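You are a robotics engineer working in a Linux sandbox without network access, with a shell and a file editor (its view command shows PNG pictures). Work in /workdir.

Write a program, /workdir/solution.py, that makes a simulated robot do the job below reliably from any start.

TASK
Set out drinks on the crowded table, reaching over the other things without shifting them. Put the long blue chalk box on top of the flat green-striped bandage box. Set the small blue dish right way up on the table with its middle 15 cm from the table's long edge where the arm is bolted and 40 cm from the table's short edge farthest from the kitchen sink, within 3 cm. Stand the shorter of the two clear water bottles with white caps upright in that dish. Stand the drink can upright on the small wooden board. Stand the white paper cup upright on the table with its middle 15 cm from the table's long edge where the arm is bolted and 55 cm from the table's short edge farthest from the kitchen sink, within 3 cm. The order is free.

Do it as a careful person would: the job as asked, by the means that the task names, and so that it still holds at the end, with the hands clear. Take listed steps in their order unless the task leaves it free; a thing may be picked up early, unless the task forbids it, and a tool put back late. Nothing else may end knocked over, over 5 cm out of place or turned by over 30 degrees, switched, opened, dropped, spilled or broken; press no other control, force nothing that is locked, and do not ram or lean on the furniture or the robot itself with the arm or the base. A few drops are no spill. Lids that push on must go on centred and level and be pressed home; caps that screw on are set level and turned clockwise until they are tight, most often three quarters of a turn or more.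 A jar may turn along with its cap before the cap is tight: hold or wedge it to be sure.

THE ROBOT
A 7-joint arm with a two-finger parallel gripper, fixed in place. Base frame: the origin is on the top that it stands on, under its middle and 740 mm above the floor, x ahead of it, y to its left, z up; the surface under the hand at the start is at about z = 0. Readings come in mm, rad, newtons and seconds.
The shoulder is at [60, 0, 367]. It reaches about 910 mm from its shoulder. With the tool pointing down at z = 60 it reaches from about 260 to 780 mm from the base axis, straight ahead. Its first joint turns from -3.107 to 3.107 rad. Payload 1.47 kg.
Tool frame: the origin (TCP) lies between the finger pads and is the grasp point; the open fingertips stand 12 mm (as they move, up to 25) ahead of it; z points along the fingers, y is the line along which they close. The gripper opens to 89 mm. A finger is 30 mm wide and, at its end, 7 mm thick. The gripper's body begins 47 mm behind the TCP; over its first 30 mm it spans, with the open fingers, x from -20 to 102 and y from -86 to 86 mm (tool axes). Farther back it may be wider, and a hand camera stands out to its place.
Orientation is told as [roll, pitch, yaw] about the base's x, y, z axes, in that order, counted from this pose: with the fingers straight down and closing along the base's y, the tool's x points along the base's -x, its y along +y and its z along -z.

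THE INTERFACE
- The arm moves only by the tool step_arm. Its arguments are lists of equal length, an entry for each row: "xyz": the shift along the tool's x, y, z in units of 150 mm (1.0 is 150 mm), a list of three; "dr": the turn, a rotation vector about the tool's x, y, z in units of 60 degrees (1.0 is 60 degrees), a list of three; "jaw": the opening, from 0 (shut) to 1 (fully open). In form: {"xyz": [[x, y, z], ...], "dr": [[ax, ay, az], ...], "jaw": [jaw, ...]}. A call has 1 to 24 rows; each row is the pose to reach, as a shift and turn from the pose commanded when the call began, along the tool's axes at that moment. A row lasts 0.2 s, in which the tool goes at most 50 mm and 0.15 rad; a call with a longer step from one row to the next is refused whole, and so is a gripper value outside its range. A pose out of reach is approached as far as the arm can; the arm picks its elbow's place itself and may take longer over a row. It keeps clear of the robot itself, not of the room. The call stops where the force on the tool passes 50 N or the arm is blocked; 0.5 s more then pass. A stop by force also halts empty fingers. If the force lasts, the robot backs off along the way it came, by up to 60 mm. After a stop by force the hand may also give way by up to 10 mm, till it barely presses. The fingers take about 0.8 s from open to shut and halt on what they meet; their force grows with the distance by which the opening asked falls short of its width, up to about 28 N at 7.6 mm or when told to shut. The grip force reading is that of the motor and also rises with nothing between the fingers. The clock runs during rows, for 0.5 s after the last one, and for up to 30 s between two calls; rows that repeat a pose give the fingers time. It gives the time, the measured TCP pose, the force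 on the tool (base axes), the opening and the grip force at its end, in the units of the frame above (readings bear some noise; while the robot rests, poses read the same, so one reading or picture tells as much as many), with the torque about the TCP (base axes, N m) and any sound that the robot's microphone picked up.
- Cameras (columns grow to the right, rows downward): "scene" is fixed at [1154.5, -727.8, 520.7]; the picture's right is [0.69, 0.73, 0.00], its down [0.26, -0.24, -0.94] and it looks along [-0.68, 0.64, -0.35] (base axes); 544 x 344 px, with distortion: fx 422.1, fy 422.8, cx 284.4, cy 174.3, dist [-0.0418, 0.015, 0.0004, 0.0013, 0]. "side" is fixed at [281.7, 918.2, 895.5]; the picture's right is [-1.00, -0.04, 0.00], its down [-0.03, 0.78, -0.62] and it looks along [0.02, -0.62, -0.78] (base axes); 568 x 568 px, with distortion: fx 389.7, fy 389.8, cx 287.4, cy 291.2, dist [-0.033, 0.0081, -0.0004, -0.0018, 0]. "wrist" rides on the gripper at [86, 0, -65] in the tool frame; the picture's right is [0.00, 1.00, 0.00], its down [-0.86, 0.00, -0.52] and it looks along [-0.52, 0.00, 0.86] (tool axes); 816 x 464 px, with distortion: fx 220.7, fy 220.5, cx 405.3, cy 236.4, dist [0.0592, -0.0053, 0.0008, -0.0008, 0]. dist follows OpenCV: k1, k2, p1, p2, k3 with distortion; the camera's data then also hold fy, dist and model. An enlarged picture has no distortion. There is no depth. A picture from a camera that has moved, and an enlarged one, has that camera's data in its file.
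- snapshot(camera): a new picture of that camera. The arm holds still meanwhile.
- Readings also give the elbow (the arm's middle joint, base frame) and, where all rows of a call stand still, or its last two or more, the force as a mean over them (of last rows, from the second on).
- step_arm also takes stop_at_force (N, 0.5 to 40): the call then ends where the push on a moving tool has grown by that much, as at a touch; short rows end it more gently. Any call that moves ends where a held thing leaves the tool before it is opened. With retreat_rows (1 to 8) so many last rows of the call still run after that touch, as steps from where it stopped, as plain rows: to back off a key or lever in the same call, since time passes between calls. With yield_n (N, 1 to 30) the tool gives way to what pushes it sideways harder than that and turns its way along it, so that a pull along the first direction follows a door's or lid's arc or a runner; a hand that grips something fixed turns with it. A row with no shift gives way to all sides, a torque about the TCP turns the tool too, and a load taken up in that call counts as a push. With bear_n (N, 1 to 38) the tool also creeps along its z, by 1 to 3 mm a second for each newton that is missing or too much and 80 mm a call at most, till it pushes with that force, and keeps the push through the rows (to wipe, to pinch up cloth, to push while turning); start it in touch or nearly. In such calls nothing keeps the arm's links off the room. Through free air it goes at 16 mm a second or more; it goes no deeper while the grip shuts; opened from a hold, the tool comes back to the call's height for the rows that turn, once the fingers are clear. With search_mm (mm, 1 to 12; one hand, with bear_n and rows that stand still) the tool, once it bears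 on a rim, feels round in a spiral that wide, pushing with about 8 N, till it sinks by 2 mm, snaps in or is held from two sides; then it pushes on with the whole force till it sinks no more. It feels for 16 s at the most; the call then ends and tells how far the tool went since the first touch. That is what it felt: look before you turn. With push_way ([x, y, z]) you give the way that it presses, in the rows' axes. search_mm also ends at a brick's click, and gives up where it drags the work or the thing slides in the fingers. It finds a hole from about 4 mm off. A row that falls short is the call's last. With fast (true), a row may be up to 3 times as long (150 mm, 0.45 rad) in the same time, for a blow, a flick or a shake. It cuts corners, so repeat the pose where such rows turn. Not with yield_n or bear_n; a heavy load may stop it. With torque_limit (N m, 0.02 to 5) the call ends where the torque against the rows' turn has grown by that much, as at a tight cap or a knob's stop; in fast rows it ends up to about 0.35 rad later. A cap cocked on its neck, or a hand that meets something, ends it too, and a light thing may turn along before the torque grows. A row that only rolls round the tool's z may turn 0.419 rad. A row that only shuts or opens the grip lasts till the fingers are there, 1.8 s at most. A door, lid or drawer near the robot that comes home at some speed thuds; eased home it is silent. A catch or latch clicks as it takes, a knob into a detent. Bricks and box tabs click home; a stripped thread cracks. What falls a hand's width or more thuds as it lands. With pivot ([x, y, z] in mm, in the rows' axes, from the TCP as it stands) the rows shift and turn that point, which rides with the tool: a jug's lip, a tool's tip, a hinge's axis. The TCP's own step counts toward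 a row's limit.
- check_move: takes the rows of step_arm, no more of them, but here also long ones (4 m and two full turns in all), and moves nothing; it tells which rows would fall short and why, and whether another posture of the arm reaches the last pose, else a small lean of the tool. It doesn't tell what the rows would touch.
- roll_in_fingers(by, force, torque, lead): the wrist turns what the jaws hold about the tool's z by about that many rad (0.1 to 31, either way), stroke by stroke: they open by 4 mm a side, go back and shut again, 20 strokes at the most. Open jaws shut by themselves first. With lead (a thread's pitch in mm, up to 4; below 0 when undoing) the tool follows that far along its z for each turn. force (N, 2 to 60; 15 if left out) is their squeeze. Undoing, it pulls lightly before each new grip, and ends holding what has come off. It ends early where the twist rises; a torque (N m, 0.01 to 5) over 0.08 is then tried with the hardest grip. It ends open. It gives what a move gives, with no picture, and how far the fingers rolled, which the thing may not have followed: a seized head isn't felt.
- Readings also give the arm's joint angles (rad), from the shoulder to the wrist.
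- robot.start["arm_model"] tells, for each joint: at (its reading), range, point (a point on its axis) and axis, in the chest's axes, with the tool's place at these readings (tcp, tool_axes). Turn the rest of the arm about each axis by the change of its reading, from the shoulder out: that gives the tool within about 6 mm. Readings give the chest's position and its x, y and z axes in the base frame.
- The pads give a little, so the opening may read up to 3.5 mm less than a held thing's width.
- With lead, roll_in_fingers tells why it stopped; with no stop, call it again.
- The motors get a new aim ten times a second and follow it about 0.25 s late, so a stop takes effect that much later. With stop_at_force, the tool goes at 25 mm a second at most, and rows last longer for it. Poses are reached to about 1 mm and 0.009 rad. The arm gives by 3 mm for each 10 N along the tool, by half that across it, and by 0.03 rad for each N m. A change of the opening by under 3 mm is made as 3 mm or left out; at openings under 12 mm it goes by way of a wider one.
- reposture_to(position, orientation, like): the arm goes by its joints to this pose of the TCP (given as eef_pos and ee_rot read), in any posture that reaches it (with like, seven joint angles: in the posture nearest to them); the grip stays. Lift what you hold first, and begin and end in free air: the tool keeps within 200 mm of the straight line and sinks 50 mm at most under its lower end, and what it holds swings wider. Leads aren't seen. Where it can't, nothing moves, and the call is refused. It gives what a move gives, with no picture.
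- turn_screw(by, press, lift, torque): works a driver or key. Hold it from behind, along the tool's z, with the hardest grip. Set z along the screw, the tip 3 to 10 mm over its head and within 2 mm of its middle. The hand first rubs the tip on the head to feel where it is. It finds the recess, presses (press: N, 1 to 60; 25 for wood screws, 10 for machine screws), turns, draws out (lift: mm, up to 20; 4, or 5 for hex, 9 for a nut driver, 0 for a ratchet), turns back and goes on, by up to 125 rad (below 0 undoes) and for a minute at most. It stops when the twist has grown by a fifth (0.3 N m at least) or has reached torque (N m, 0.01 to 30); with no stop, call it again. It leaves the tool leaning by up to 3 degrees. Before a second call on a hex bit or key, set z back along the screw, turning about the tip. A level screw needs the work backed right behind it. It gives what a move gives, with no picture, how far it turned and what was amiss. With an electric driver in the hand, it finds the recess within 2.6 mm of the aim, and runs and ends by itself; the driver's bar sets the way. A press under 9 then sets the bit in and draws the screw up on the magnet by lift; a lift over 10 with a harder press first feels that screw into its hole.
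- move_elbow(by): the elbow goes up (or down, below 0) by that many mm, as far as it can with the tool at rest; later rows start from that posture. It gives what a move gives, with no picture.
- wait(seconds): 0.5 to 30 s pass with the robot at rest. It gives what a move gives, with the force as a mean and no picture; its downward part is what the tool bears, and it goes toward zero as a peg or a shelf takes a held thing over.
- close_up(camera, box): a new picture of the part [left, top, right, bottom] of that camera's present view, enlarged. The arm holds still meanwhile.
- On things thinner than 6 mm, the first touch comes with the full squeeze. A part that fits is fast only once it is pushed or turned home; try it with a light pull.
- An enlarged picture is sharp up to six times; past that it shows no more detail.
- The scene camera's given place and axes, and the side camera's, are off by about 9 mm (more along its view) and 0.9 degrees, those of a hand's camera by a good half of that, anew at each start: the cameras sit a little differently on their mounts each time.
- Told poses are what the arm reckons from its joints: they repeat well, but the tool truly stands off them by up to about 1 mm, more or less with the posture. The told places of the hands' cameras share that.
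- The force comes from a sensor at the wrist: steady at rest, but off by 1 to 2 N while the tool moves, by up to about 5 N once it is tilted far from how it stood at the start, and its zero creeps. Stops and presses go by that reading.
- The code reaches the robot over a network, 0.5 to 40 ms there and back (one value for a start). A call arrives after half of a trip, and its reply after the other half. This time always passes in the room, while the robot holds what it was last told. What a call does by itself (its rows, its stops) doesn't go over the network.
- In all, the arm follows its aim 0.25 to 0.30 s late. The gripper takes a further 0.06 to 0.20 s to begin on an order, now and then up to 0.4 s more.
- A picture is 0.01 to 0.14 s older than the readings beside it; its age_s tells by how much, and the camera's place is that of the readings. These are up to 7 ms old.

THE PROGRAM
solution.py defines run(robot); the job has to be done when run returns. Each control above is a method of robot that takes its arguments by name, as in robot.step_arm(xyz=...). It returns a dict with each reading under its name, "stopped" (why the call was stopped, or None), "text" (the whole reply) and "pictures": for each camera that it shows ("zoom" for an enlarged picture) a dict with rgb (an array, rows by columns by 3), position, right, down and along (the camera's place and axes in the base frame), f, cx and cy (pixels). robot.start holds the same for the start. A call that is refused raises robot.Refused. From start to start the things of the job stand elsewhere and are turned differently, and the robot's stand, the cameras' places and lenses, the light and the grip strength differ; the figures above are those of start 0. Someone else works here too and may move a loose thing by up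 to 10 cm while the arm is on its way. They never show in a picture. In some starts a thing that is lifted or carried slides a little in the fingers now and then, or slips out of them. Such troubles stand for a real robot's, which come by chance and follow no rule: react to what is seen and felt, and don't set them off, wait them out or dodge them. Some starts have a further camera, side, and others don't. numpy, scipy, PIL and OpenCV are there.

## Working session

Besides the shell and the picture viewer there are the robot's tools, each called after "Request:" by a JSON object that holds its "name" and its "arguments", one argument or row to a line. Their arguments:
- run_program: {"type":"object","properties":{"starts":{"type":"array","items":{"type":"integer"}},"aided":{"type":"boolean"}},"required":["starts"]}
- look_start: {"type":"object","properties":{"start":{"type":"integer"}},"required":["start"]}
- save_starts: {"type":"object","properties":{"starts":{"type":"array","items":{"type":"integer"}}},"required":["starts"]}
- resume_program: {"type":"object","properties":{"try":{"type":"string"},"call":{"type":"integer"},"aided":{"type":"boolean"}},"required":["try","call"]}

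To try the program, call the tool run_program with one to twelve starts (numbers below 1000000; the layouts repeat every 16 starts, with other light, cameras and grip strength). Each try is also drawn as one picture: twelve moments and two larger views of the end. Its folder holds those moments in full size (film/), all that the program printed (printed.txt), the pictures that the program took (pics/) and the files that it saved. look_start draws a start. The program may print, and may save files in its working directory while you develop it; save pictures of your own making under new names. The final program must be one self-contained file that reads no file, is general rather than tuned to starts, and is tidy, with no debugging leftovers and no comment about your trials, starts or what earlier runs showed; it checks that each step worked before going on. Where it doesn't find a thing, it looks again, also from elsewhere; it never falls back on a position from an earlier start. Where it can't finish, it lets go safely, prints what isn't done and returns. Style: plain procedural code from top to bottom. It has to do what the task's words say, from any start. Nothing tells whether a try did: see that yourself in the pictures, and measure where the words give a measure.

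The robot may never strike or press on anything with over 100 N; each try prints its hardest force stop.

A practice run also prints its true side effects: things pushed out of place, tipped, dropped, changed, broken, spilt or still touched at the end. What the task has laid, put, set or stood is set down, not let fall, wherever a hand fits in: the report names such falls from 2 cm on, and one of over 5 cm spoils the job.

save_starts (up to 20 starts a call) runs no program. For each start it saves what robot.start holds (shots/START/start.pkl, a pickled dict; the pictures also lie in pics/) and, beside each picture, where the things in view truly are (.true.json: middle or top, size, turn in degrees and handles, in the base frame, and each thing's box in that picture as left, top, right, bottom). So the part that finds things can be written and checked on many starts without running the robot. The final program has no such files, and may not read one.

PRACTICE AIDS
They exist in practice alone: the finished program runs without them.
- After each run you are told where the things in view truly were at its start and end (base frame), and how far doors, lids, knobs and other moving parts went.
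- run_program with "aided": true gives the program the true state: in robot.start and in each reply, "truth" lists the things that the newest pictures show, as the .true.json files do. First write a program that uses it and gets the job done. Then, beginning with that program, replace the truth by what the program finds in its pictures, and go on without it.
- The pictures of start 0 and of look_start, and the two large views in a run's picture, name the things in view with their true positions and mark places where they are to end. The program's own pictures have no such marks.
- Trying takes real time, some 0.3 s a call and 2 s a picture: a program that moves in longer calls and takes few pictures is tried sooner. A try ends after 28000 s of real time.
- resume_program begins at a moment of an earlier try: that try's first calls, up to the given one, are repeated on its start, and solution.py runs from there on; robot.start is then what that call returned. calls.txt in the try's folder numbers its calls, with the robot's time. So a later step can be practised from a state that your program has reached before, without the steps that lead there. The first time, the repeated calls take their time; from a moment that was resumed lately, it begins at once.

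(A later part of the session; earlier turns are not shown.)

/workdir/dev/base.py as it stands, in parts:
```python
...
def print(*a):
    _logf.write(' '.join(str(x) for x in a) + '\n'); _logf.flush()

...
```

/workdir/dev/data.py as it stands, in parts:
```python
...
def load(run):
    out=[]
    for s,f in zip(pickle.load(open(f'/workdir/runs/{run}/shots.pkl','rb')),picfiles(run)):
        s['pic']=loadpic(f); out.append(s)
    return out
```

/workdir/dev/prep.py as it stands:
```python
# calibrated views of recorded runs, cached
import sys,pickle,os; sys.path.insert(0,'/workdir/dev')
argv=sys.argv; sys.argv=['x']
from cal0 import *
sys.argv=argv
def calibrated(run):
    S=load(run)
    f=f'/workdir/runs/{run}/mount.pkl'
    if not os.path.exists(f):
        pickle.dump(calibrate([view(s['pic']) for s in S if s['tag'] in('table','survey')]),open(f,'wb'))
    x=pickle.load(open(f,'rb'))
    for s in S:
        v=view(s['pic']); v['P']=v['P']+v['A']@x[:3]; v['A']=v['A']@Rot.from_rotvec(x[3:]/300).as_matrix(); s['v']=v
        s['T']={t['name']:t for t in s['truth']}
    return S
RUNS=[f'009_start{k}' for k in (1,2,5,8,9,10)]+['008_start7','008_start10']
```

```bash
cd /workdir && cat src/f_plan.py src/g_move.py
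```

```text
# ---------------------------------------------------------------- choosing grips and places

def arm_pose(radius, bearing, height, pitch, roll):
    """A tool pose in the arm's plane: the fingers lean outward by pitch; at no roll the camera is outermost."""
    return pose(SHOULDER * [1, 1, 0] + radius * heading(bearing) + height * UP,
                turn("ZYZ", bearing, -pitch, roll + 180) @ DOWN)


def arm_terms(tools):
    """Radius, bearing, height, pitch and roll of tool poses, and their lean out of the arm's plane."""
    radius, bearing = polar(tools[..., :3, 3])
    swung = Rotation.from_rotvec(np.multiply.outer(-bearing, UP), degrees=True)
    pitch, side, roll = (swung * Rotation.from_matrix(tools[..., :3, :3] * [1, -1, -1])).as_euler("YXZ", True).T
    return np.array([radius, bearing, tools[..., 2, 3], -pitch, roll]), side


def wrist_place(radius, height, pitch):
    """Where the wrist joint is from the shoulder: outward and upward."""
    sin, cos = np.sin(np.radians(pitch)), np.cos(np.radians(pitch))
    return radius - 246.8 * sin - 76 * cos, height + 246.8 * cos - 76 * sin - SHOULDER[2]


def posture(radius, bearing, height, pitch, roll):
    """Joint angles with the elbow up and the whole arm in one upright plane."""
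    upper, fore = 297.7, 351.2
    out, up = wrist_place(radius, height, pitch)
    bend = np.arccos(np.clip((out ** 2 + up ** 2 - upper ** 2 - fore ** 2) / (2 * upper * fore), -1, 1))
    shoulder = np.arctan2(out, up) - np.arctan2(fore * np.sin(bend), upper + fore * np.cos(bend)) - 0.177
    elbow = bend + 0.4
    return [np.radians(bearing), shoulder, 0, elbow, 0, np.radians(180 - pitch) - shoulder - elbow, np.radians(-roll)]


TRAVEL_HEIGHT = 255                 # of the TCP, for an empty hand to pass over everything
MARGINS = {0: 20, 8: 4, 16: 1.5, 28: 0.7}     # cost of coming within so many mm of something


def strain(tools):
    """A cost of the arm's posture for each tool pose; infinite where it can't go down to it from above."""
    (radius, _, height, pitch, roll), side = arm_terms(tools)
    out, up = wrist_place(radius, height, pitch)
    far = np.hypot(out, np.maximum(np.abs(up), np.abs(up + TRAVEL_HEIGHT - height))) + side ** 2 / 40
    cost = ((pitch - 12) / 40) ** 2 + (side / 14) ** 2 + (roll / 190) ** 2 + np.maximum(far - 615, 0) / 15
    cost += np.maximum(190 - out, 0) / 30
    low_over_base = (out < 220) & (up < -170)
    return np.where((far > 643) | (out < 150) | low_over_base | (np.abs(side) > 21) | (np.abs(roll) > 160)
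                    | (np.abs(pitch) > 62), np.inf, cost)


def hazards(job, without):
    heights = skyline(job, without)
    return np.array([widened(heights + np.minimum(heights / 3, margin), margin) for margin in MARGINS])


def crowding(job, layers, poses, points):
    """A cost, for each pose, of a body's coming near other things."""
    return list(MARGINS.values()) @ np.clip(depth_in(job, layers, poses, points) / 15, 0, 1)


def grip(point, axes, back, width, opening, shut=0, cost=0.0):
    """A way to hold a thing: the tool's pose in the thing's frame, the width held and the openings to ask for."""
    return SimpleNamespace(tool=pose(point - back * (axes @ DOWN)[:, 2], axes @ DOWN), width=width,
                           opening=opening, shut=shut, cost=cost)


def grips(name):
    if name == DISH:
        return [grip(13 * UP - 46 * heading(spin), turn("ZYZ", spin, -17, roll), 7, 7, 30)
                for spin, roll in product(range(0, 360, 15), (-90, 90))]
    found = []
    if name == CHALK:
        for face, lean, flip, along in product(range(4), range(-42, 43, 6), (0, 180), (0, -20, 20)):
            width, half_height = (36, 13) if face % 2 else (26, 18)
            depth = (half_height - 4 - 15 * abs(np.sin(np.radians(lean)))) / np.cos(np.radians(lean))
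            found += [grip(np.array([along, 0, 0]), turn("XYZ", 90 * face, lean, flip), 24.5 - depth, width,
                           width + spare, cost=abs(along) / 20 + (lean / 50) ** 2 + 12 / spare) for spare in (14, 28)]
        return found
    for spin, lean, flip in product(range(0, 360, 15), range(0, 181, 6), (0, 180)):
        axes = turn("ZYZ", spin, -lean, flip)
        if name == CAN:
            found.append(grip(np.interp(lean, (60, 120), (24, -24)) * UP, axes, 0, 53, 80))
        elif name == CUP:
            found.append(grip(22 * UP, axes, 0, 69, 89, 66) if lean < 105 else grip(-12 * UP, axes, 0, 63, 89, 59))
        elif lean <= 48:
            found.append(grip(56 * UP, axes, 6, 30, 58))
        if name == BOTTLE and lean >= 42:
            found.append(grip(np.interp(lean, (50, 130), (20, -26)) * UP, axes, 0, 49, 72, cost=1.0))
    return found


def facing_arm(name, at):
    """The same pose; a round thing is spun so that its x axis points outward, or upward if it lies."""
    if not SHAPES[name].is_round:
        return at
    way = heading(polar(at[:3, 3])[1]) if abs(at[2, 2]) > 0.7 else UP
    return at @ pose(0, turn("z", yaw_of(way @ at[:3, :3])))


def spins(name, at):
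    """The poses that look the same as this one."""
    if SHAPES[name].is_round:
        return [facing_arm(name, at) @ pose(0, turn("z", spin)) for spin in range(0, 360, 15)]
    return [at @ pose(0, turn("ZX", flip, roll)) for flip, roll in product((0, 180), repeat=2)]


def resting(name, place, axes=np.eye(3)):
    """The pose of a thing that rests on a place."""
    return pose(place - foot(name, pose(0, axes)) * UP, axes)


def goal_place(job, name):
    """The middle of the spot that a thing is to stand on."""
    if name in FROM_EDGES:
        return to_base(job.table, -np.r_[FROM_EDGES[name], 0])
    base = STANDS_ON[name]
    return to_base(job.things[base], (-9 if base == DISH else SHAPES[base].size[2] / 2) * UP)


def goals(job, name):
    """Poses that do the job for a thing, each with a cost for being off the ideal."""
    place = goal_place(job, name)
    if name == CHALK:
        return [(abs(yaw) / 15, resting(name, place, job.things[BANDAGES][:3, :3] @ turn("ZX", yaw, roll)))
                for yaw, roll in product((0, -8, 8, -20, 20), (0, 90))]
    if name == CAN:
        return [(abs(along) / 40, resting(name, place + along * job.things[BOARD][:3, 0])) for along in (0, -40, 40)]
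    offsets = product((9, 17), range(0, 360, 45)) if name in FROM_EDGES else []
    return [(off / 16, resting(name, place + off * heading(way))) for off, way in [(0, 0), *offsets]]


def parking(job, name, lying):
    """Poses on the bare table, out of the way, from which a thing can be taken anew."""
    poses = []
    for x, y in product(range(-620, -100, 70), (-110, -180, -300)):
        place = to_base(job.table, (x, y, 0))
        if all(norm(place - goal_place(job, other)) > 115 for other in FROM_EDGES if other != name):
            radius, bearing = polar(place)
            axes = turn("ZY", bearing, (-79 if name == CUP else -90) if lying else 0)
            poses += [(abs(radius - 510) / 50, resting(name, place, axes @ turn("x", roll)))
                      for roll in ((0, 90) if name == CHALK else [0])]
    return poses


def with_spins(job, name, layers, targets):
    """Costs and poses of all spins of the targets, with the cost of the thing's being crowded there."""
    costs, poses = [], []
    for cost, at in targets:
        cost += crowding(job, layers, shifted(at, 16 * UP)[None], SHAPES[name].hull)[0]
        poses += spins(name, at)
        costs += [cost] * (len(poses) - len(costs))
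    return np.array(costs), np.array(poses)


def best_target(job, layers, hold, costs, poses):
    """The least cost, and its pose, for setting down a thing that is held in this grip."""
    costs = costs + strain(poses @ hold.tool)
    near = np.argsort(costs)[:min(60, np.isfinite(costs).sum() + 1)]
    costs = costs[near] + crowding(job, layers, poses[near] @ hold.tool, hand_points(hold.opening))
    return costs.min(), poses[near[costs.argmin()]]


def plan(job, name, targets):
    """The cheapest way to take a thing to one of the targets: its cost, the grip and the tool's pose to take it."""
    at, layers = facing_arm(name, job.things[name]), hazards(job, [name])
    costs, poses = with_spins(job, name, hazards(job, [name, STANDS_ON.get(name)]), targets)
    holds = [hold for hold in grips(name) if (at @ hold.tool)[2, 2] < -0.45]
    for hold in holds:
        tips = to_base(at @ hold.tool, hand_points(hold.width))[:, 2].min()
        hold.tool = shifted(hold.tool, max(foot(name, at) + 3 - tips, 0) * at[2, :3])
    tools = np.reshape([at @ hold.tool for hold in holds], (-1, 4, 4))
    if not holds:
        return np.inf, None, None
    taking = strain(tools) + [hold.cost for hold in holds]
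    for k in np.flatnonzero(np.isfinite(taking)):
        taking[k] += crowding(job, layers, tools[k:k + 1], hand_points(holds[k].opening))[0]
        taking[k] += sum(4 * max(1 - angle(tools[k], tried) / 40, 0) for tried in job.failed_grips
                         if distance(tools[k], tried) < 25)
    best = np.inf, None, None
    for k in np.argsort(taking):
        if taking[k] >= best[0]:
            break
        cost = taking[k] + best_target(job, layers, holds[k], costs, poses)[0]
        if cost < best[0]:
            best = cost, holds[k], tools[k]
    return best


# ---------------------------------------------------------------- moving the arm

def measured_pose(reading):
    return pose(reading["eef_pos"], Rotation.from_euler("xyz", reading["ee_rot"]).as_matrix() @ DOWN)


def arrived(job, reading, target):
    """Note the outcome of a move, and tell whether it went all the way."""
    job.reading = reading
    there = not reading["stopped"] and distance(measured_pose(reading), target) < 5
    job.tool = target if there else measured_pose(reading)
    return there


def follow(job, poses, **options):
    for first in range(0, len(poses), 24):
        part = poses[first:first + 24]
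        rows = inv(job.tool) @ part
        reading = job.robot.step_arm(xyz=(rows[:, :3, 3] / 150).tolist(),
                                     dr=(Rotation.from_matrix(rows[:, :3, :3]).as_rotvec(degrees=True) / 60).tolist(),
                                     jaw=[job.opening / 89] * len(part), **options)
        if not arrived(job, reading, part[-1]):
            return False
    return True


def straight(start, end, step):
    count = int(max(distance(start, end) / step, angle(start, end) / 4)) + 1
    return [between(start, end, k / count) for k in range(1, count + 1)]


def go_straight(job, target, step=20.0, **options):
    return follow(job, straight(job.tool, target, step), **options)


def set_jaws(job, opening):
    job.opening = opening
    follow(job, [job.tool] * 2)


def swing(job, terms):
    """Go by the joints to a pose in the arm's plane, in legs short enough not to sag."""
    start, terms = arm_terms(job.tool)[0], np.array(terms, float)
    count = int(np.abs((terms - start) / [220, 60, 300, 45, 200]).max()) + 1
    for leg in np.linspace(start, terms, count + 1)[1:]:
        target = arm_pose(*leg)
        try:
            there = arrived(job, job.robot.reposture_to(
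                position=target[:3, 3].tolist(), like=np.array(posture(*leg)).tolist(),
                orientation=Rotation.from_matrix(target[:3, :3] @ DOWN).as_euler("xyz").tolist()), target)
        except job.robot.Refused:
            rows = [arm_pose(*row) for row in np.linspace(arm_terms(job.tool)[0], leg, 48)]
            there = go_straight(job, rows[0]) and follow(job, rows)
        if not there:
            return False
    return True


def rise(job):
    if job.tool[2, 3] < TRAVEL_HEIGHT - 10:
        go_straight(job, shifted(job.tool, (TRAVEL_HEIGHT - job.tool[2, 3]) * UP), 25)


def way_out(tool):
    """The steepest way for open fingers to leave what is between them."""
    way = UP - tool[2, 1] * tool[:3, 1]
    return way / norm(way)


def let_go(job, opening):
    set_jaws(job, opening)
    go_straight(job, shifted(job.tool, 45 * way_out(job.tool)), 10)
    rise(job)


# ---------------------------------------------------------------- looking

WIDE = [82, 0, 734, 367]
# Radius, bearing from the table's length, height, pitch and roll; the varied turns show the camera's mount.
SURVEY = [(340, -5, 330, 15, 40), (300, -50, 330, 5, 0), (420, -78, 340, 25, -60), (620, -58, 340, 20, 0),
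          (560, -42, 340, 0, 130), (750, -30, 320, 33, 0), (730, -12, 320, 30, -30), (600, -8, 330, 20, 70),
          (450, -28, 340, 35, 0)]


def take_picture(job, box):
    job.reading = job.robot.wait(seconds=0.5)
    shot = job.robot.close_up(camera="wrist", box=box)["pictures"]["zoom"]
    axes = Rotation.from_matrix(np.c_[shot["right"], shot["down"], shot["along"]]).as_matrix()
    rgb = np.asarray(shot["rgb"], np.uint8)
    return SimpleNamespace(rgb=rgb, told_eye=pose(shot["position"], axes), focal=np.float32(shot["f"]),
                           middle=np.float32([shot["cx"], shot["cy"]]), tool=measured_pose(job.reading),
                           opening=job.reading["gripper_width"], clear=np.pad(np.ones_like(rgb[3:-3, 3:-3, 0]), 3))


def look_at(job, place, half_width):
    """A view of a place from where the hand is."""
    lens = job.robot.start["pictures"]["wrist"]
    eye = pose(lens["position"], np.c_[lens["right"], lens["down"], lens["along"]])
    local = to_frame(job.tool @ inv(measured_pose(job.robot.start)) @ eye, place)
    size, scale = np.array(np.shape(lens["rgb"])[1::-1]), lens["f"] / max(local[2], 40)
    half = size * min(half_width * scale / size[1], 0.5)
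    middle = np.clip(local[:2] * scale + [lens["cx"], lens["cy"]], half, size - half)
    box = np.r_[middle - half, middle + half].astype(int).tolist()
    return developed(take_picture(job, box), job.mount, job.table_colour)


def look_round(job, place):
    """Three views of a place, from different sides."""
    radius, bearing = polar(place)
    views = []
    rise(job)
    for outward, sideways in ((-50, -80), (-50, 80), (-160 if radius > 330 else 110, 0)):
        out = np.clip(radius + outward, 260, 740)
        pitch = np.interp(out, (260, 360, 650, 740), (0, 15, 15, 24))
        swing(job, (out, bearing + np.degrees(sideways / (out + 60)), TRAVEL_HEIGHT, pitch, 0))
        views.append(look_at(job, place, 150))
    return views


def survey(job):
    """Plain pictures of the whole part of the table that the job is in."""
    pictures = []
    rise(job)
    for terms in SURVEY:
        swing(job, np.add(terms, (0, yaw_of(job.table[:3, 0]), 0, 0, 0)))
        pictures.append(take_picture(job, WIDE))
    return pictures


def uncovered(job, name, views):
    """The views without the parts where other known things stand on this one and hide it."""
    covers = {DISH: [CHALK, BOTTLE], BANDAGES: [CHALK], BOARD: [CHALK, DISH, CAN]}.get(name, [])
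    return [hiding(view, [body(other, job.things[other]) for other in covers if other in job.things])
            for view in views]


def is_lookalike(job, name, score, at):
    """Whether a fit is to something else, which looked like this already while the thing was elsewhere."""
    if name not in job.first_poses or distance(at, job.first_poses[name]) < 45:
        return False
    before = fit(name, at, best_views(job.first_views, at[:3, 3], 5), 2 * SLIDE, [2, 2, 1, 1, 1])[0]
    return before > 0.7 * score


def find(job, name, views, middle, reach):
    """Search the views for a thing near a place; note its pose and tell whether it is there."""
    def on_table(places):
        return np.all(np.abs(to_frame(job.table, places)[:, :2] + [520, 390]) < [560, 420], axis=1)

    for score, at in search(name, uncovered(job, name, views), middle, reach, name in job.upset, on_table):
        if score > SHAPES[name].least_score and not is_lookalike(job, name, score, at):
            job.things[name] = at
            return True
    return False


def find_anywhere(job, name, views):
    return find(job, name, views, to_base(job.table, (-450, -390, 0)), 620)


def locate(job, name):
    """Measure a thing's pose from close by, searching the whole table if it isn't where it was."""
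    for _ in range(4):
        if name not in job.things:
            views = [developed(picture, job.mount, job.table_colour) for picture in survey(job)]
            if not find_anywhere(job, name, views):
                return False
        before = job.things.pop(name)
        views = look_round(job, before[:3, 3])
        if not find(job, name, views, before[:3, 3], 140) and name not in job.upset:
            job.upset.add(name)
            find(job, name, views, before[:3, 3], 140)
        if name in job.things and distance(job.things[name], before) < 60:
            return True
    return False


def still_there(job, name, held=None):
    """Whether a picture from where the hand is shows a thing at its known pose."""
    at = job.things[name]
    views = uncovered(job, name, [look_at(job, at[:3, 3], 130)])
    score, seen = fit(name, at, views, 2 * SLIDE[:2], [3, 3, 2, 2, 1.5, 1.5])
    return score > 0.65 * SHAPES[name].least_score and distance(seen, at) < 5


def take_stock(job):
    """Find the table, the camera's mount, the things and the clutter; tell whether the table was found."""
    pictures = []
    for bearings in ((-15, 30, 75), (120, 50, -60), (-105, -40, 5)):
        for bearing in sorted(bearings, reverse=bool(polar(job.tool[:3, 3])[1] > 30)):
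            swing(job, (420, bearing, 420, 31, 0))
            pictures.append(take_picture(job, [0, 0, 816, 464]))
        job.table_colour = find_table_colour(pictures)
        job.table = find_table([developed(picture, job.mount, job.table_colour) for picture in pictures])
        if job.table is not None:
            break
    else:
        return False
    pictures += survey(job)
    job.mount = find_mount([developed(picture, job.mount, job.table_colour) for picture in pictures])
    views = [developed(picture, job.mount, job.table_colour) for picture in pictures]
    table = find_table(views)
    job.table = job.table if table is None else table
    for name in SHAPES:
        find_anywhere(job, name, views)
    job.first_views, job.first_poses = views, dict(job.things)
    job.clutter = clutter_heights(job, views)
    return True
```

```bash
cd /workdir && cat src/h_job.py; cat dev/harness.py dev/build.sh dev/lib.py; cat tmp/t4.py
```

```text
# ---------------------------------------------------------------- moving a thing

def holding(job, hold):
    least = hold.shut + 0.8 if hold.shut else max(hold.width - 14, 1.5)
    return least < job.reading["gripper_width"] < hold.width + 10


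def take(job, name, hold, tool):
    """Go down over a thing and grip it; tell whether it is held."""
    terms = arm_terms(shifted(tool, 65 * way_out(tool)))[0]
    terms[2] = TRAVEL_HEIGHT
    swing(job, terms)
    job.opening = hold.opening
    if go_straight(job, shifted(tool, 65 * way_out(tool))) and still_there(job, name):
        if not go_straight(job, tool, 4, stop_at_force=3):
            job.failed_grips.append(tool)
        elif still_there(job, name):
            set_jaws(job, hold.shut)
            if holding(job, hold):
                return True
            job.failed_grips.append(tool)
    let_go(job, hold.opening)
    return False


def check_grip(job, name, hold):
    """See whether a held thing has slid down or swung in the fingers, and correct the grip's pose."""
    at = job.tool @ inv(hold.tool)
    views = [look_at(job, at[:3, 3], 130)]
    drops, swings = np.arange(0, 33, 2), np.array([0, -2, 2, -4, 4, -6, 6, -9, 9, -12, 12, -16, 16])
    poses = [[shifted(job.tool @ pose(0, turn("y", by)) @ inv(hold.tool), -drop * UP) for by in swings]
             for drop in drops]
    scores = np.array([match(name, row, views, 2) for row in poses])
    scores *= 1 - np.minimum(drops[:, None] / 100, 0.1) - np.minimum(np.abs(swings) / 50, 0.12)
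    drop, by = np.unravel_index(scores.argmax(), scores.shape)
    job.things[name] = poses[drop][by]
    hold.tool = inv(job.things[name]) @ job.tool


def carry(job, name, hold, target):
    """Take a held thing to above a target pose, as high as what lies between calls for."""
    start, end = arm_terms(job.tool)[0], arm_terms(shifted(target @ hold.tool, 35 * UP))[0]
    legs = int(max(distance(job.tool, target) / 110, abs(end[4] - start[4]) / 50)) + 1
    route = np.linspace(start, end, 8 * legs + 1)
    heights = widened(skyline(job, [name]), 16)
    heights[heights > 25] = np.maximum(heights[heights > 25], 60)
    points = np.vstack([body(name, inv(hold.tool)), hand_points(hold.width)])
    need = route[:, 2] + depth_in(job, heights, np.array([arm_pose(*terms) for terms in route]), points) + 28
    need[0], need[-1] = max(need[0], start[2]), max(need[-1], end[2])
    need = np.minimum(np.maximum.accumulate(need), np.maximum.accumulate(need[::-1])[::-1])
    route[:, 2] = ndimage.maximum_filter1d(need, 17)
    if not go_straight(job, shifted(job.tool, (route[0, 2] - start[2]) * UP), 6) or not holding(job, hold):
        return False
    before = hold.tool
    check_grip(job, name, hold)
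    route[:, 2] += max(foot(name, job.tool @ inv(before)) - foot(name, job.things[name]), 0)
    return all(swing(job, terms) and holding(job, hold) for terms in route[::8])


def follow_base(job, name, hold):
    """Look from both sides of a held thing for what it is to stand on, which may have been moved."""
    base, views = STANDS_ON[name], []
    place = job.things[base][:3, 3]
    above = job.tool @ inv(hold.tool)
    for sideways in (90, 30):
        if not carry(job, name, hold, shifted(above, sideways * heading(polar(place)[1] + 90))):
            return
        views.append(hiding(look_at(job, place, 170), [body(name, job.tool @ inv(hold.tool))]))
    job.things.pop(name)
    find(job, base, views, place, 130)


def set_down(job, tool):
    """Lower the hand to about this pose, till what it holds is borne; tell whether it is."""
    go_straight(job, shifted(tool, max(job.tool[2, 3] - tool[2, 3], 10) * UP))
    hanging = job.robot.wait(seconds=0.5)["contact_force"][2]
    for _ in range(6):
        near = shifted(tool, min(8, job.tool[2, 3] - tool[2, 3]) * UP)
        follow(job, straight(job.tool, near, 3) + straight(near, shifted(near, -22 * UP), 1.5), stop_at_force=2)
        job.reading = job.robot.wait(seconds=0.5)
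        if abs(job.tool[2, 3] - tool[2, 3]) < 6 or job.reading["contact_force"][2] > hanging + 0.7:
            return True
    return False


def deliver(job, name, hold, targets):
    """Carry a held thing to the best of the poses that targets() gives, and set it down."""
    base = STANDS_ON.get(name)
    for last in (False, False, True):
        costs, poses = with_spins(job, name, hazards(job, [name, base]), targets())
        target = best_target(job, hazards(job, [name]), hold, costs, poses)[1]
        there = carry(job, name, hold, target)
        if not holding(job, hold):
            return False
        check_grip(job, name, hold)
        on_base = base in job.things and norm((target - job.things[base])[:2, 3]) < 50
        if last or (there and (not on_base or still_there(job, base))):
            return set_down(job, target @ hold.tool)
        if there:
            follow_base(job, name, hold)


def move(job, name, aside=False):
    """Take a thing to its place, or to the bare table if it is in the way or needs a new grip first."""
    choices = [(0, lambda: goals(job, name)), (8, lambda: parking(job, name, False))][aside:]
    if SHAPES[name].is_round and name != DISH and tilt_of(job.things[name]) > 45:
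        choices.append((16, lambda: parking(job, name, True)))
    best = np.inf, None, None, None
    for detour, targets in choices:
        if detour < best[0]:
            cost, hold, tool = plan(job, name, targets())
            if cost + detour < best[0]:
                best = cost + detour, hold, tool, targets
    _, hold, tool, targets = best
    if hold is None or not take(job, name, hold, tool):
        return
    if not deliver(job, name, hold, targets):
        job.upset.add(name)
    job.things[name] = job.tool @ inv(hold.tool)
    let_go(job, hold.opening)


# ---------------------------------------------------------------- the job

def in_place(job, name):
    if name not in job.things or STANDS_ON.get(name, name) not in job.things:
        return False
    at, place = job.things[name], goal_place(job, name)
    off = at[:3, 3] - place
    if name in (CHALK, CAN):
        near = np.all(np.abs(off @ job.things[STANDS_ON[name]][:3, :2]) < ((22, 15) if name == CHALK else (70, 30)))
    else:
        near = norm(off[:2]) < (14 if name == BOTTLE else 24)
    level = np.abs(at[2, 1:3]).max() > np.cos(np.radians(8)) if name == CHALK else tilt_of(at) < 5
    return bool(near and level and abs(foot(name, at) - place[2]) < 10)


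def in_the_way(job, name):
    """A thing of the job that lies on this one, or stands where this one is to go."""
    at, goal = job.things[name], goals(job, name)[0][1]
    for other in ORDER:
        if other in job.things and other not in (name, STANDS_ON.get(name)):
            under = footprint(job.table, body(other, job.things[other]))
            if (under & footprint(job.table, body(name, goal), 8)).any():
                return other
            if (under & footprint(job.table, body(name, at))).sum() > 8 and job.things[other][2, 3] > at[2, 3]:
                return other
    return None


def work_on(job, name):
    """Make one attempt at a thing, and look at what came of it."""
    if name in STANDS_ON and not locate(job, STANDS_ON[name]):
        return
    if not locate(job, name) or in_place(job, name):
        return
    other = in_the_way(job, name)
    if other is None:
        move(job, name)
    elif locate(job, other) and in_the_way(job, name) == other:
        move(job, other, aside=True)
    locate(job, other or name)


def do_job(job):
    attempts = dict.fromkeys(ORDER, 0)
    for _ in range(3):
        for name in ORDER:
            while not in_place(job, name) and attempts[name] < 7:
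                work_on(job, name)
                attempts[name] += 1 if name in job.things else 4
        for name in (BOTTLE, DISH, CUP, CAN, BOARD, CHALK, BANDAGES):
            locate(job, name)
        if all(in_place(job, name) or attempts[name] >= 7 for name in ORDER):
            return


def run(robot):
    job = SimpleNamespace(robot=robot, reading=robot.start, tool=measured_pose(robot.start), opening=89,
                          mount=np.eye(4), things={}, first_poses={}, upset=set(), failed_grips=[])
    if not take_stock(job):
        print("Nothing is done: the table's edges were not found.")
        return
    do_job(job)
    for name in ORDER:
        print(f"The {name} is in its place." if in_place(job, name) else f"Not done: the {name} is not in its place.")


# ======== development harness (not part of the final program) ========
import pickle as _pk, time as _tm, traceback as _tb
_TN={CHALK:'blue chalk box',BANDAGES:'bandage box',BOARD:'small wooden board',DISH:'blue dish',CAN:'drink can',CUP:'paper cup',BOTTLE:'small water bottle'}
_H=SimpleNamespace(n=0,pics=0,T={},calls=[],f=None,clock=0,depth=0,job=None)
def _log(*a):
    _H.f.write(f'{_H.n:3d} p{_H.pics:<3d}{_H.clock:4.0f}s '+' '.join(str(x) for x in a)+'\n');_H.f.flush()
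def _r(x,k=0): return str(np.round(np.asarray(x,float),k).tolist() if k else np.rint(x).astype(int).tolist()).replace(' ','')
def _err(name,at):
    t=_H.T.get(_TN.get(name))
    return f"{_r(at[:3,3])} t{tilt_of(at):.0f}"+(f" err{_r(at[:3,3]-t['centre'],1)} T{t['tilt']}" if t else '')
class _Proxy:
    def __init__(s,robot): s.robot=robot;s.start=robot.start;s.Refused=robot.Refused
    def __getattr__(s,name):
        def call(**kw):
            _H.n+=1
            try: r=getattr(s.robot,name)(**kw)
            except s.robot.Refused as e:
                _log('REFUSED',name,str(e)[:150]);_H.calls.append((name,kw,None));raise
            _H.clock=r.get('clock',_H.clock);_H.pics+=name=='close_up'
            _H.calls.append((name,kw,{k:v for k,v in r.items() if k not in('pictures','text')}))
            for t in r.get('truth') or []:
                o=_H.T.get(t['name']);_H.T[t['name']]=t
                if o and 'centre' in t and 'size' in t and norm(np.subtract(t['centre'],o['centre']))>3 and t['name']!=getattr(_H,'held',None): _log('   moved:',t['name'],_r(np.subtract(t['centre'],o['centre'])),'tilt',t.get('tilt'))
            if r.get('stopped'): _log('   stopped:',r['stopped'][:36],_r(r['eef_pos']),'F',_r(r['contact_force'],1),'w',r['gripper_width'])
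            return r
        return call
def _wrap(fn,show):
    g=globals()[fn]
    def w(*a,**k):
        out=g(*a,**k);s=show(out,*a,**k)
        if s: _log(fn,s)
        return out
    globals()[fn]=w
_last={}
_wrap('fit',lambda o,*a,**k:_last.update(fit=o,start=a[1]))
def _others(o): return [e for e in o if distance(e[1],o[0][1])>15 or e[1][:3,2]@o[0][1][:3,2]<.9][:1]
_wrap('search',lambda o,name,v,m,reach,fallen,al:f"{name} r{reach}{' fallen' if fallen else ''} "+(f"{o[0][0]:.2f} {_err(name,o[0][1])}"+''.join(f" | {s:.2f} d{distance(a,o[0][1]):.0f}" for s,a in _others(o)) if o else 'none'))
_wrap('is_lookalike',lambda o,job,name,s,at:o and f'{name} {s:.2f} was {_last["fit"][0]:.2f}')
_wrap('find',lambda o,job,name,*a:not o and name+' NOT FOUND')
_wrap('find_mount',lambda o,v:_r(o[:3,3],1))
_wrap('find_table_colour',lambda o,v:_r(o,2))
_wrap('find_table',lambda o,v:'None' if o is None else f'{_r(o[:3,3],1)} {yaw_of(o[:3,0]):.1f}')
_wrap('plan',lambda o,job,name,t:f'{name} cost {o[0]:.1f} '+(f'{_r(np.r_[arm_terms(o[2])])} w{o[1].width}/{o[1].opening}' if o[1] else ''))
_wrap('still_there',lambda o,job,name,*a:f'{name} {o or "FALSE"} {_last["fit"][0]:.2f} d{distance(_last["fit"][1],_last["start"]):.1f}')
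def _took(o,job,name,*a):
    _H.held=_TN[name] if o else None
    return f'{name} {o or "FALSE"} w{job.reading["gripper_width"]} ff{job.reading["finger_force"]} q{_r(job.reading["joint angles"],1)}'
_wrap('take',_took)
def _cg(job,name,hold,_g=check_grip):
    a=job.tool@inv(hold.tool);_g(job,name,hold);b=job.tool@inv(hold.tool)
    _log('check_grip',f'd{distance(a,b):.0f} a{angle(a,b):.0f}',_err(name,b),'w',job.reading['gripper_width'],'ff',job.reading['finger_force'])
check_grip=_cg
_wrap('carry',lambda o,*a,**k:not o and 'FALSE')
_wrap('arrived',lambda o,job,r,t:not o and not r['stopped'] and f'SHORT {_r(measured_pose(r)[:3,3]-t[:3,3])} q{_r(r["joint angles"],1)}')
_wrap('set_down',lambda o,job,*a:f'{o or "FALSE"} {_r(np.r_[arm_terms(job.tool)])} dz{job.tool[2,3]-a[-1][2,3]:.1f} F{_r(job.reading["contact_force"],1)} q{_r(job.reading["joint angles"],1)}')
_wrap('let_go',lambda o,*a:setattr(_H,'held',None))
_wrap('in_the_way',lambda o,job,name:o and f'{name}: {o}')
_wrap('work_on',lambda o,job,name:f'{name} -> {in_place(job,name)}')
_wrap('clutter_heights',lambda o,job,v:np.save('clutter.npy',o.astype(np.uint8)))
_run=run
def run(robot):
    _H.f=open('log.txt','w');t0=_tm.process_time()
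    try: _run(_Proxy(robot))
    except Exception:
        _log(_tb.format_exc());print(_tb.format_exc()[-700:])
    finally:
        _log('cpu',round(_tm.process_time()-t0));_pk.dump((robot.start,_H.calls),open('calls.pkl','wb'))
cd /workdir; cat src/*.py "$@" > solution.py; python -c "import solution" && wc -l solution.py
import sys,glob,time; sys.path.insert(0,'/workdir/dev')
from prep import calibrated,RUNS,mont
for _f in sorted(glob.glob('/workdir/src/*.py')): exec(compile(open(_f).read(),_f,'exec'))
TN={CHALK:'blue chalk box',BANDAGES:'bandage box',BOARD:'small wooden board',DISH:'blue dish',CAN:'drink can',CUP:'paper cup',BOTTLE:'small water bottle'}
def tpose(t): return pose(t['centre'],turn('ZY',t['yaw'],-t['tilt']))
def views_of(run,tags=None):
    S=calibrated(run);V=[];T={}
    for s in S[:11]: T.update(s['T'])
    for s in S:
        v=s['v'];T={**T,**s['T']}
        V.append(SimpleNamespace(rgb=v['rgb'],eye=pose(v['P'],v['A']),focal=np.float32(v['f']),middle=np.float32(v['c']),tool=pose(*s['pose']),opening=s['width'],tag=s['tag'],T=T))
    X=to_base(tpose(V[0].T[TN[BOARD]]),[[(x,y,-6) for x in(-100,0,100,200) for y in(200,250,300)]])
    c=np.vstack([pick(log_colours(v.rgb),project(v,X))[0] for v in V[:11]]);ref=np.median(c[c[:,2]>4],0)
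    V=[v for v in V if tags is None or any(t in v.tag for t in tags)]
    for v in V: v.told_eye=v.eye;v.clear=np.pad(np.ones_like(v.rgb[3:-3,3:-3,0]),3)
    global REF;REF=ref
    return [developed(v,np.eye(4),ref) for v in V]
def draw(v,name,at,im=None,col=(0,0,255),k=1):
    if im is None: im=cv2.resize((255*(v.rgb[:,:,::-1]/255)**.7).astype(np.uint8),None,fx=k,fy=k,interpolation=cv2.INTER_CUBIC)
    t=SHAPES[name];s=to_base(inv(at),v.eye[:3,3])-t.place
    m=((s*t.normal).sum(1)>0)&((s*t.beyond).sum(1)<0)&(t.area==0)
    for a,b in zip(*[(project(v,to_base(at,t.place[m]+g*t.edge[m]))+.5)*k-.5 for g in(-.25,.25)]):
        cv2.line(im,tuple(np.clip(a*16,-1e6,1e6).astype(int).tolist()),tuple(np.clip(b*16,-1e6,1e6).astype(int).tolist()),col,1,cv2.LINE_AA,4)
    return im
def crop(v,im,at,half=80,k=1,size=300):
    c=project(v,at[:3,3])*k;h=k*half*v.focal/max(30,(at[:3,3]-v.eye[:3,3])@v.eye[:3,2]);s=size/2/h
    return cv2.warpAffine(im,np.array([[s,0,size/2-s*c[0]],[0,s,size/2-s*c[1]]]),(size,size),flags=cv2.INTER_AREA)

def showmap(H,k=2): return cv2.resize(cv2.applyColorMap(np.clip(H.T[::-1]*1.25,0,255).astype(np.uint8),cv2.COLORMAP_TURBO),None,fx=k,fy=k,interpolation=0)
exec(open('/workdir/dev/lib.py').read())
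out=[]
for run in [RUNS[k] for k in (0,1,3,4)]:
    V=views_of(run,['table','survey']);T=V[0].T;st=T['bare table strip'];tb=pose(st['top'],turn('z',st['yaw']))@pose([630,120,0])
    t=time.time();tab=find_table(V[:3]);t1=time.time()-t;tab2=find_table(V)
    print(run,(find_table_colour(V[:3])-REF).round(2),(tab-tb)[:2,3].round(1),angle(tab,tb).round(1),(tab2-tb)[:2,3].round(1),angle(tab2,tb).round(1),round(t1,1),find_mount(V)[:3,3].round(1))
    job=SimpleNamespace(table=tab2,things={},first_poses={},upset=set(),failed_grips=[])
    for n in SHAPES:
        t=time.time();R=search(n,uncovered(job,n,V),to_base(tab2,(-450,-390,0)),620,False,lambda p:np.all(np.abs(to_frame(job.table, p)[:, :2] + [520, 390]) < [560, 420], axis=1))
        job.things[n]=R[0][1]
        print(f'  {n[:12]:12s}',round(time.time()-t,1),[round(float(s),2) for s,a in R],to_frame(tab2,R[0][1][:3,3]).round(),round(tilt_of(R[0][1])))
    job.clutter=clutter_heights(job,V);out.append(showmap(skyline(job,[])))
    for n in ORDER:
        t=time.time();c,h,tool=plan(job,n,goals(job,n))
        c2,g=best_target(job,hazards(job,[n]),h,*with_spins(job,n,hazards(job,[n,STANDS_ON.get(n)]),goals(job,n)))
        print(f'  {n[:12]:12s}',round(time.time()-t,1),in_the_way(job,n),round(c-c2,1),np.r_[arm_terms(tool)].round().astype(int),round(c2,1),np.r_[arm_terms(g@h.tool)].round().astype(int),h.opening,(g[:3,3]-goal_place(job,n)).round())
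        job.things[n]=g
    print([in_place(job,n) for n in ORDER])
mont(out,2,'/workdir/tmp/a.png')
```

```bash
cd /workdir && cat dev/prep.py | head -60; python - <<'E'
import pickle,numpy as np,json,glob
for k in range(16):
    s=pickle.load(open(f'shots/{k}/start.pkl','rb'))
    T={}
    for f in glob.glob(f'shots/{k}/pics/*.true.json'):
        j=json.load(open(f))
        for t in (j if isinstance(j,list) else j.get('things',[])): T[t['name']]=t
    st=T.get('bare table strip')
    print(k,s['eef_pos'],s['ee_rot'],list(s['pictures']),s['pictures']['wrist']['rgb'].shape,round(s['pictures']['wrist']['f']),st and (st['top'],st['yaw']))
E
```

```text
# calibrated views of recorded runs, cached
import sys,pickle,os; sys.path.insert(0,'/workdir/dev')
argv=sys.argv; sys.argv=['x']
from cal0 import *
sys.argv=argv
def calibrated(run):
    S=load(run)
    f=f'/workdir/runs/{run}/mount.pkl'
    if not os.path.exists(f):
        pickle.dump(calibrate([view(s['pic']) for s in S if s['tag'] in('table','survey')]),open(f,'wb'))
    x=pickle.load(open(f,'rb'))
    for s in S:
        v=view(s['pic']); v['P']=v['P']+v['A']@x[:3]; v['A']=v['A']@Rot.from_rotvec(x[3:]/300).as_matrix(); s['v']=v
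        s['T']={t['name']:t for t in s['truth']}
    return S
RUNS=[f'009_start{k}' for k in (1,2,5,8,9,10)]+['008_start7','008_start10']
0 [477.0, -198.7, 321.5] [0.0, 0.0, -0.002] ['scene', 'wrist', 'side'] (464, 816, 3) 221 ([120.0, 120.0, 0.0], 45.0)
1 [321.4, 357.0, 355.0] [0.0, -0.005, 0.0] ['scene', 'wrist', 'side'] (464, 816, 3) 221 ([120.0, 120.0, 0.0], 45.0)
2 [444.4, -130.4, 307.7] [-0.001, 0.0, 0.0] ['scene', 'wrist', 'side'] (464, 816, 3) 221 ([156.0, 156.0, 0.0], 45.0)
3 [400.9, -186.3, 282.1] [0.0, 0.0, -0.004] ['scene', 'wrist', 'side'] (464, 816, 3) 221 ([120.0, 120.0, 0.0], 45.0)
4 [457.6, 69.8, 330.1] [0.0, 0.0, 0.0] ['scene', 'wrist', 'side'] (464, 816, 3) 221 ([120.0, 120.0, 0.0], 45.0)
5 [351.7, 293.8, 279.0] [0.0, 0.0, 0.0] ['scene', 'wrist', 'side'] (464, 816, 3) 221 ([156.0, 156.0, 0.0], 45.0)
6 [442.7, 50.4, 344.1] [0.0, -0.001, 0.0] ['scene', 'wrist', 'side'] (464, 816, 3) 221 ([156.0, 156.0, 0.0], 45.0)
7 [401.6, -208.7, 309.9] [0.002, 0.002, 0.0] ['scene', 'wrist', 'side'] (464, 816, 3) 221 ([220.0, 0.0, 0.0], 0.0)
8 [459.7, 52.0, 268.8] [0.0, 0.0, 0.0] ['scene', 'wrist', 'side'] (464, 816, 3) 221 ([170.0, 0.0, 0.0], 0.0)
9 [234.2, 379.4, 364.3] [-0.002, 0.0, 0.001] ['scene', 'wrist', 'side'] (464, 816, 3) 221 ([0.0, 170.0, 0.0], 90.0)
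10 [263.4, -369.0, 301.3] [0.0, -0.001, 0.0] ['scene', 'wrist', 'side'] (464, 816, 3) 221 ([170.0, 0.0, 0.0], 0.0)
11 [458.4, -61.4, 358.5] [0.0, 0.002, 0.0] ['scene', 'wrist', 'side'] (464, 816, 3) 221 ([156.0, 156.0, 0.0], 45.0)
12 [375.8, 111.7, 365.7] [0.0, 0.0, 0.0] ['scene', 'wrist', 'side'] (464, 816, 3) 221 ([156.0, 156.0, 0.0], 45.0)
13 [449.2, 112.0, 323.5] [0.0, 0.0, 0.0] ['scene', 'wrist', 'side'] (464, 816, 3) 221 ([156.0, 156.0, 0.0], 45.0)
14 [375.9, 111.1, 358.0] [0.002, 0.0, -0.002] ['scene', 'wrist', 'side'] (464, 816, 3) 221 ([170.0, 0.0, 0.0], 0.0)
15 [262.0, 428.3, 276.3] [0.002, 0.0, 0.0] ['scene', 'wrist', 'side'] (464, 816, 3) 221 ([156.0, 156.0, 0.0], 45.0)
```

Request:
{"name": "save_starts", "arguments": {
  "starts": [100,101,102,103,104,105,106,107,108,109,110,111,112,113,114,115,116,117,118,119]
}}

```text
shots/100: start.pkl, pics/000_scene.true.json, pics/000_wrist.true.json, pics/000_side.true.json
shots/101: start.pkl, pics/000_scene.true.json, pics/000_wrist.true.json, pics/000_side.true.json
shots/102: start.pkl, pics/000_scene.true.json, pics/000_wrist.true.json, pics/000_side.true.json
shots/103: start.pkl, pics/000_scene.true.json, pics/000_wrist.true.json, pics/000_side.true.json
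shots/104: start.pkl, pics/000_scene.true.json, pics/000_wrist.true.json, pics/000_side.true.json
shots/105: start.pkl, pics/000_scene.true.json, pics/000_wrist.true.json, pics/000_side.true.json
shots/106: start.pkl, pics/000_scene.true.json, pics/000_wrist.true.json, pics/000_side.true.json
shots/107: start.pkl, pics/000_scene.true.json, pics/000_wrist.true.json, pics/000_side.true.json
shots/108: start.pkl, pics/000_scene.true.json, pics/000_wrist.true.json, pics/000_side.true.json
shots/109: start.pkl, pics/000_scene.true.json, pics/000_wrist.true.json, pics/000_side.true.json
shots/110: start.pkl, pics/000_scene.true.json, pics/000_wrist.true.json, pics/000_side.true.json
shots/111: start.pkl, pics/000_scene.true.json, pics/000_wrist.true.json, pics/000_side.true.json
shots/112: start.pkl, pics/000_scene.true.json, pics/000_wrist.true.json, pics/000_side.true.json
shots/113: start.pkl, pics/000_scene.true.json, pics/000_wrist.true.json, pics/000_side.true.json
shots/114: start.pkl, pics/000_scene.true.json, pics/000_wrist.true.json, pics/000_side.true.json
shots/115: start.pkl, pics/000_scene.true.json, pics/000_wrist.true.json, pics/000_side.true.json
shots/116: start.pkl, pics/000_scene.true.json, pics/000_wrist.true.json, pics/000_side.true.json
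shots/117: start.pkl, pics/000_scene.true.json, pics/000_wrist.true.json, pics/000_side.true.json
shots/118: start.pkl, pics/000_scene.true.json, pics/000_wrist.true.json, pics/000_side.true.json
shots/119: start.pkl, pics/000_scene.true.json, pics/000_wrist.true.json, pics/000_side.true.json
```

Request:
{"name": "save_starts", "arguments": {
  "starts": [120,121,122,123,124,125,126,127,128,129,130,131,132,133,134,135,136,137,138,139]
}}

```text
shots/120: start.pkl, pics/000_scene.true.json, pics/000_wrist.true.json, pics/000_side.true.json
shots/121: start.pkl, pics/000_scene.true.json, pics/000_wrist.true.json, pics/000_side.true.json
shots/122: start.pkl, pics/000_scene.true.json, pics/000_wrist.true.json, pics/000_side.true.json
shots/123: start.pkl, pics/000_scene.true.json, pics/000_wrist.true.json, pics/000_side.true.json
shots/124: start.pkl, pics/000_scene.true.json, pics/000_wrist.true.json, pics/000_side.true.json
shots/125: start.pkl, pics/000_scene.true.json, pics/000_wrist.true.json, pics/000_side.true.json
shots/126: start.pkl, pics/000_scene.true.json, pics/000_wrist.true.json, pics/000_side.true.json
shots/127: start.pkl, pics/000_scene.true.json, pics/000_wrist.true.json, pics/000_side.true.json
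shots/128: start.pkl, pics/000_scene.true.json, pics/000_wrist.true.json, pics/000_side.true.json
shots/129: start.pkl, pics/000_scene.true.json, pics/000_wrist.true.json, pics/000_side.true.json
shots/130: start.pkl, pics/000_scene.true.json, pics/000_wrist.true.json, pics/000_side.true.json
shots/131: start.pkl, pics/000_scene.true.json, pics/000_wrist.true.json, pics/000_side.true.json
shots/132: start.pkl, pics/000_scene.true.json, pics/000_wrist.true.json, pics/000_side.true.json
shots/133: start.pkl, pics/000_scene.true.json, pics/000_wrist.true.json, pics/000_side.true.json
shots/134: start.pkl, pics/000_scene.true.json, pics/000_wrist.true.json, pics/000_side.true.json
shots/135: start.pkl, pics/000_scene.true.json, pics/000_wrist.true.json, pics/000_side.true.json
shots/136: start.pkl, pics/000_scene.true.json, pics/000_wrist.true.json, pics/000_side.true.json
shots/137: start.pkl, pics/000_scene.true.json, pics/000_wrist.true.json, pics/000_side.true.json
shots/138: start.pkl, pics/000_scene.true.json, pics/000_wrist.true.json, pics/000_side.true.json
shots/139: start.pkl, pics/000_scene.true.json, pics/000_wrist.true.json, pics/000_side.true.json
```

```bash
cd /workdir && python - <<'E'
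import pickle,numpy as np,cv2
ims=[]
for k in range(100,140):
    s=pickle.load(open(f'shots/{k}/start.pkl','rb'))
    im=cv2.resize(s['pictures']['wrist']['rgb'][:,:,::-1],(306,174),interpolation=cv2.INTER_AREA)
    cv2.putText(im,str(k),(3,14),0,.5,(0,0,255),1);ims.append(im)
cv2.imwrite('tmp/a.png',np.vstack([np.hstack(ims[i:i+5]) for i in range(0,40,5)]))
E
```

```text
(no output)
```

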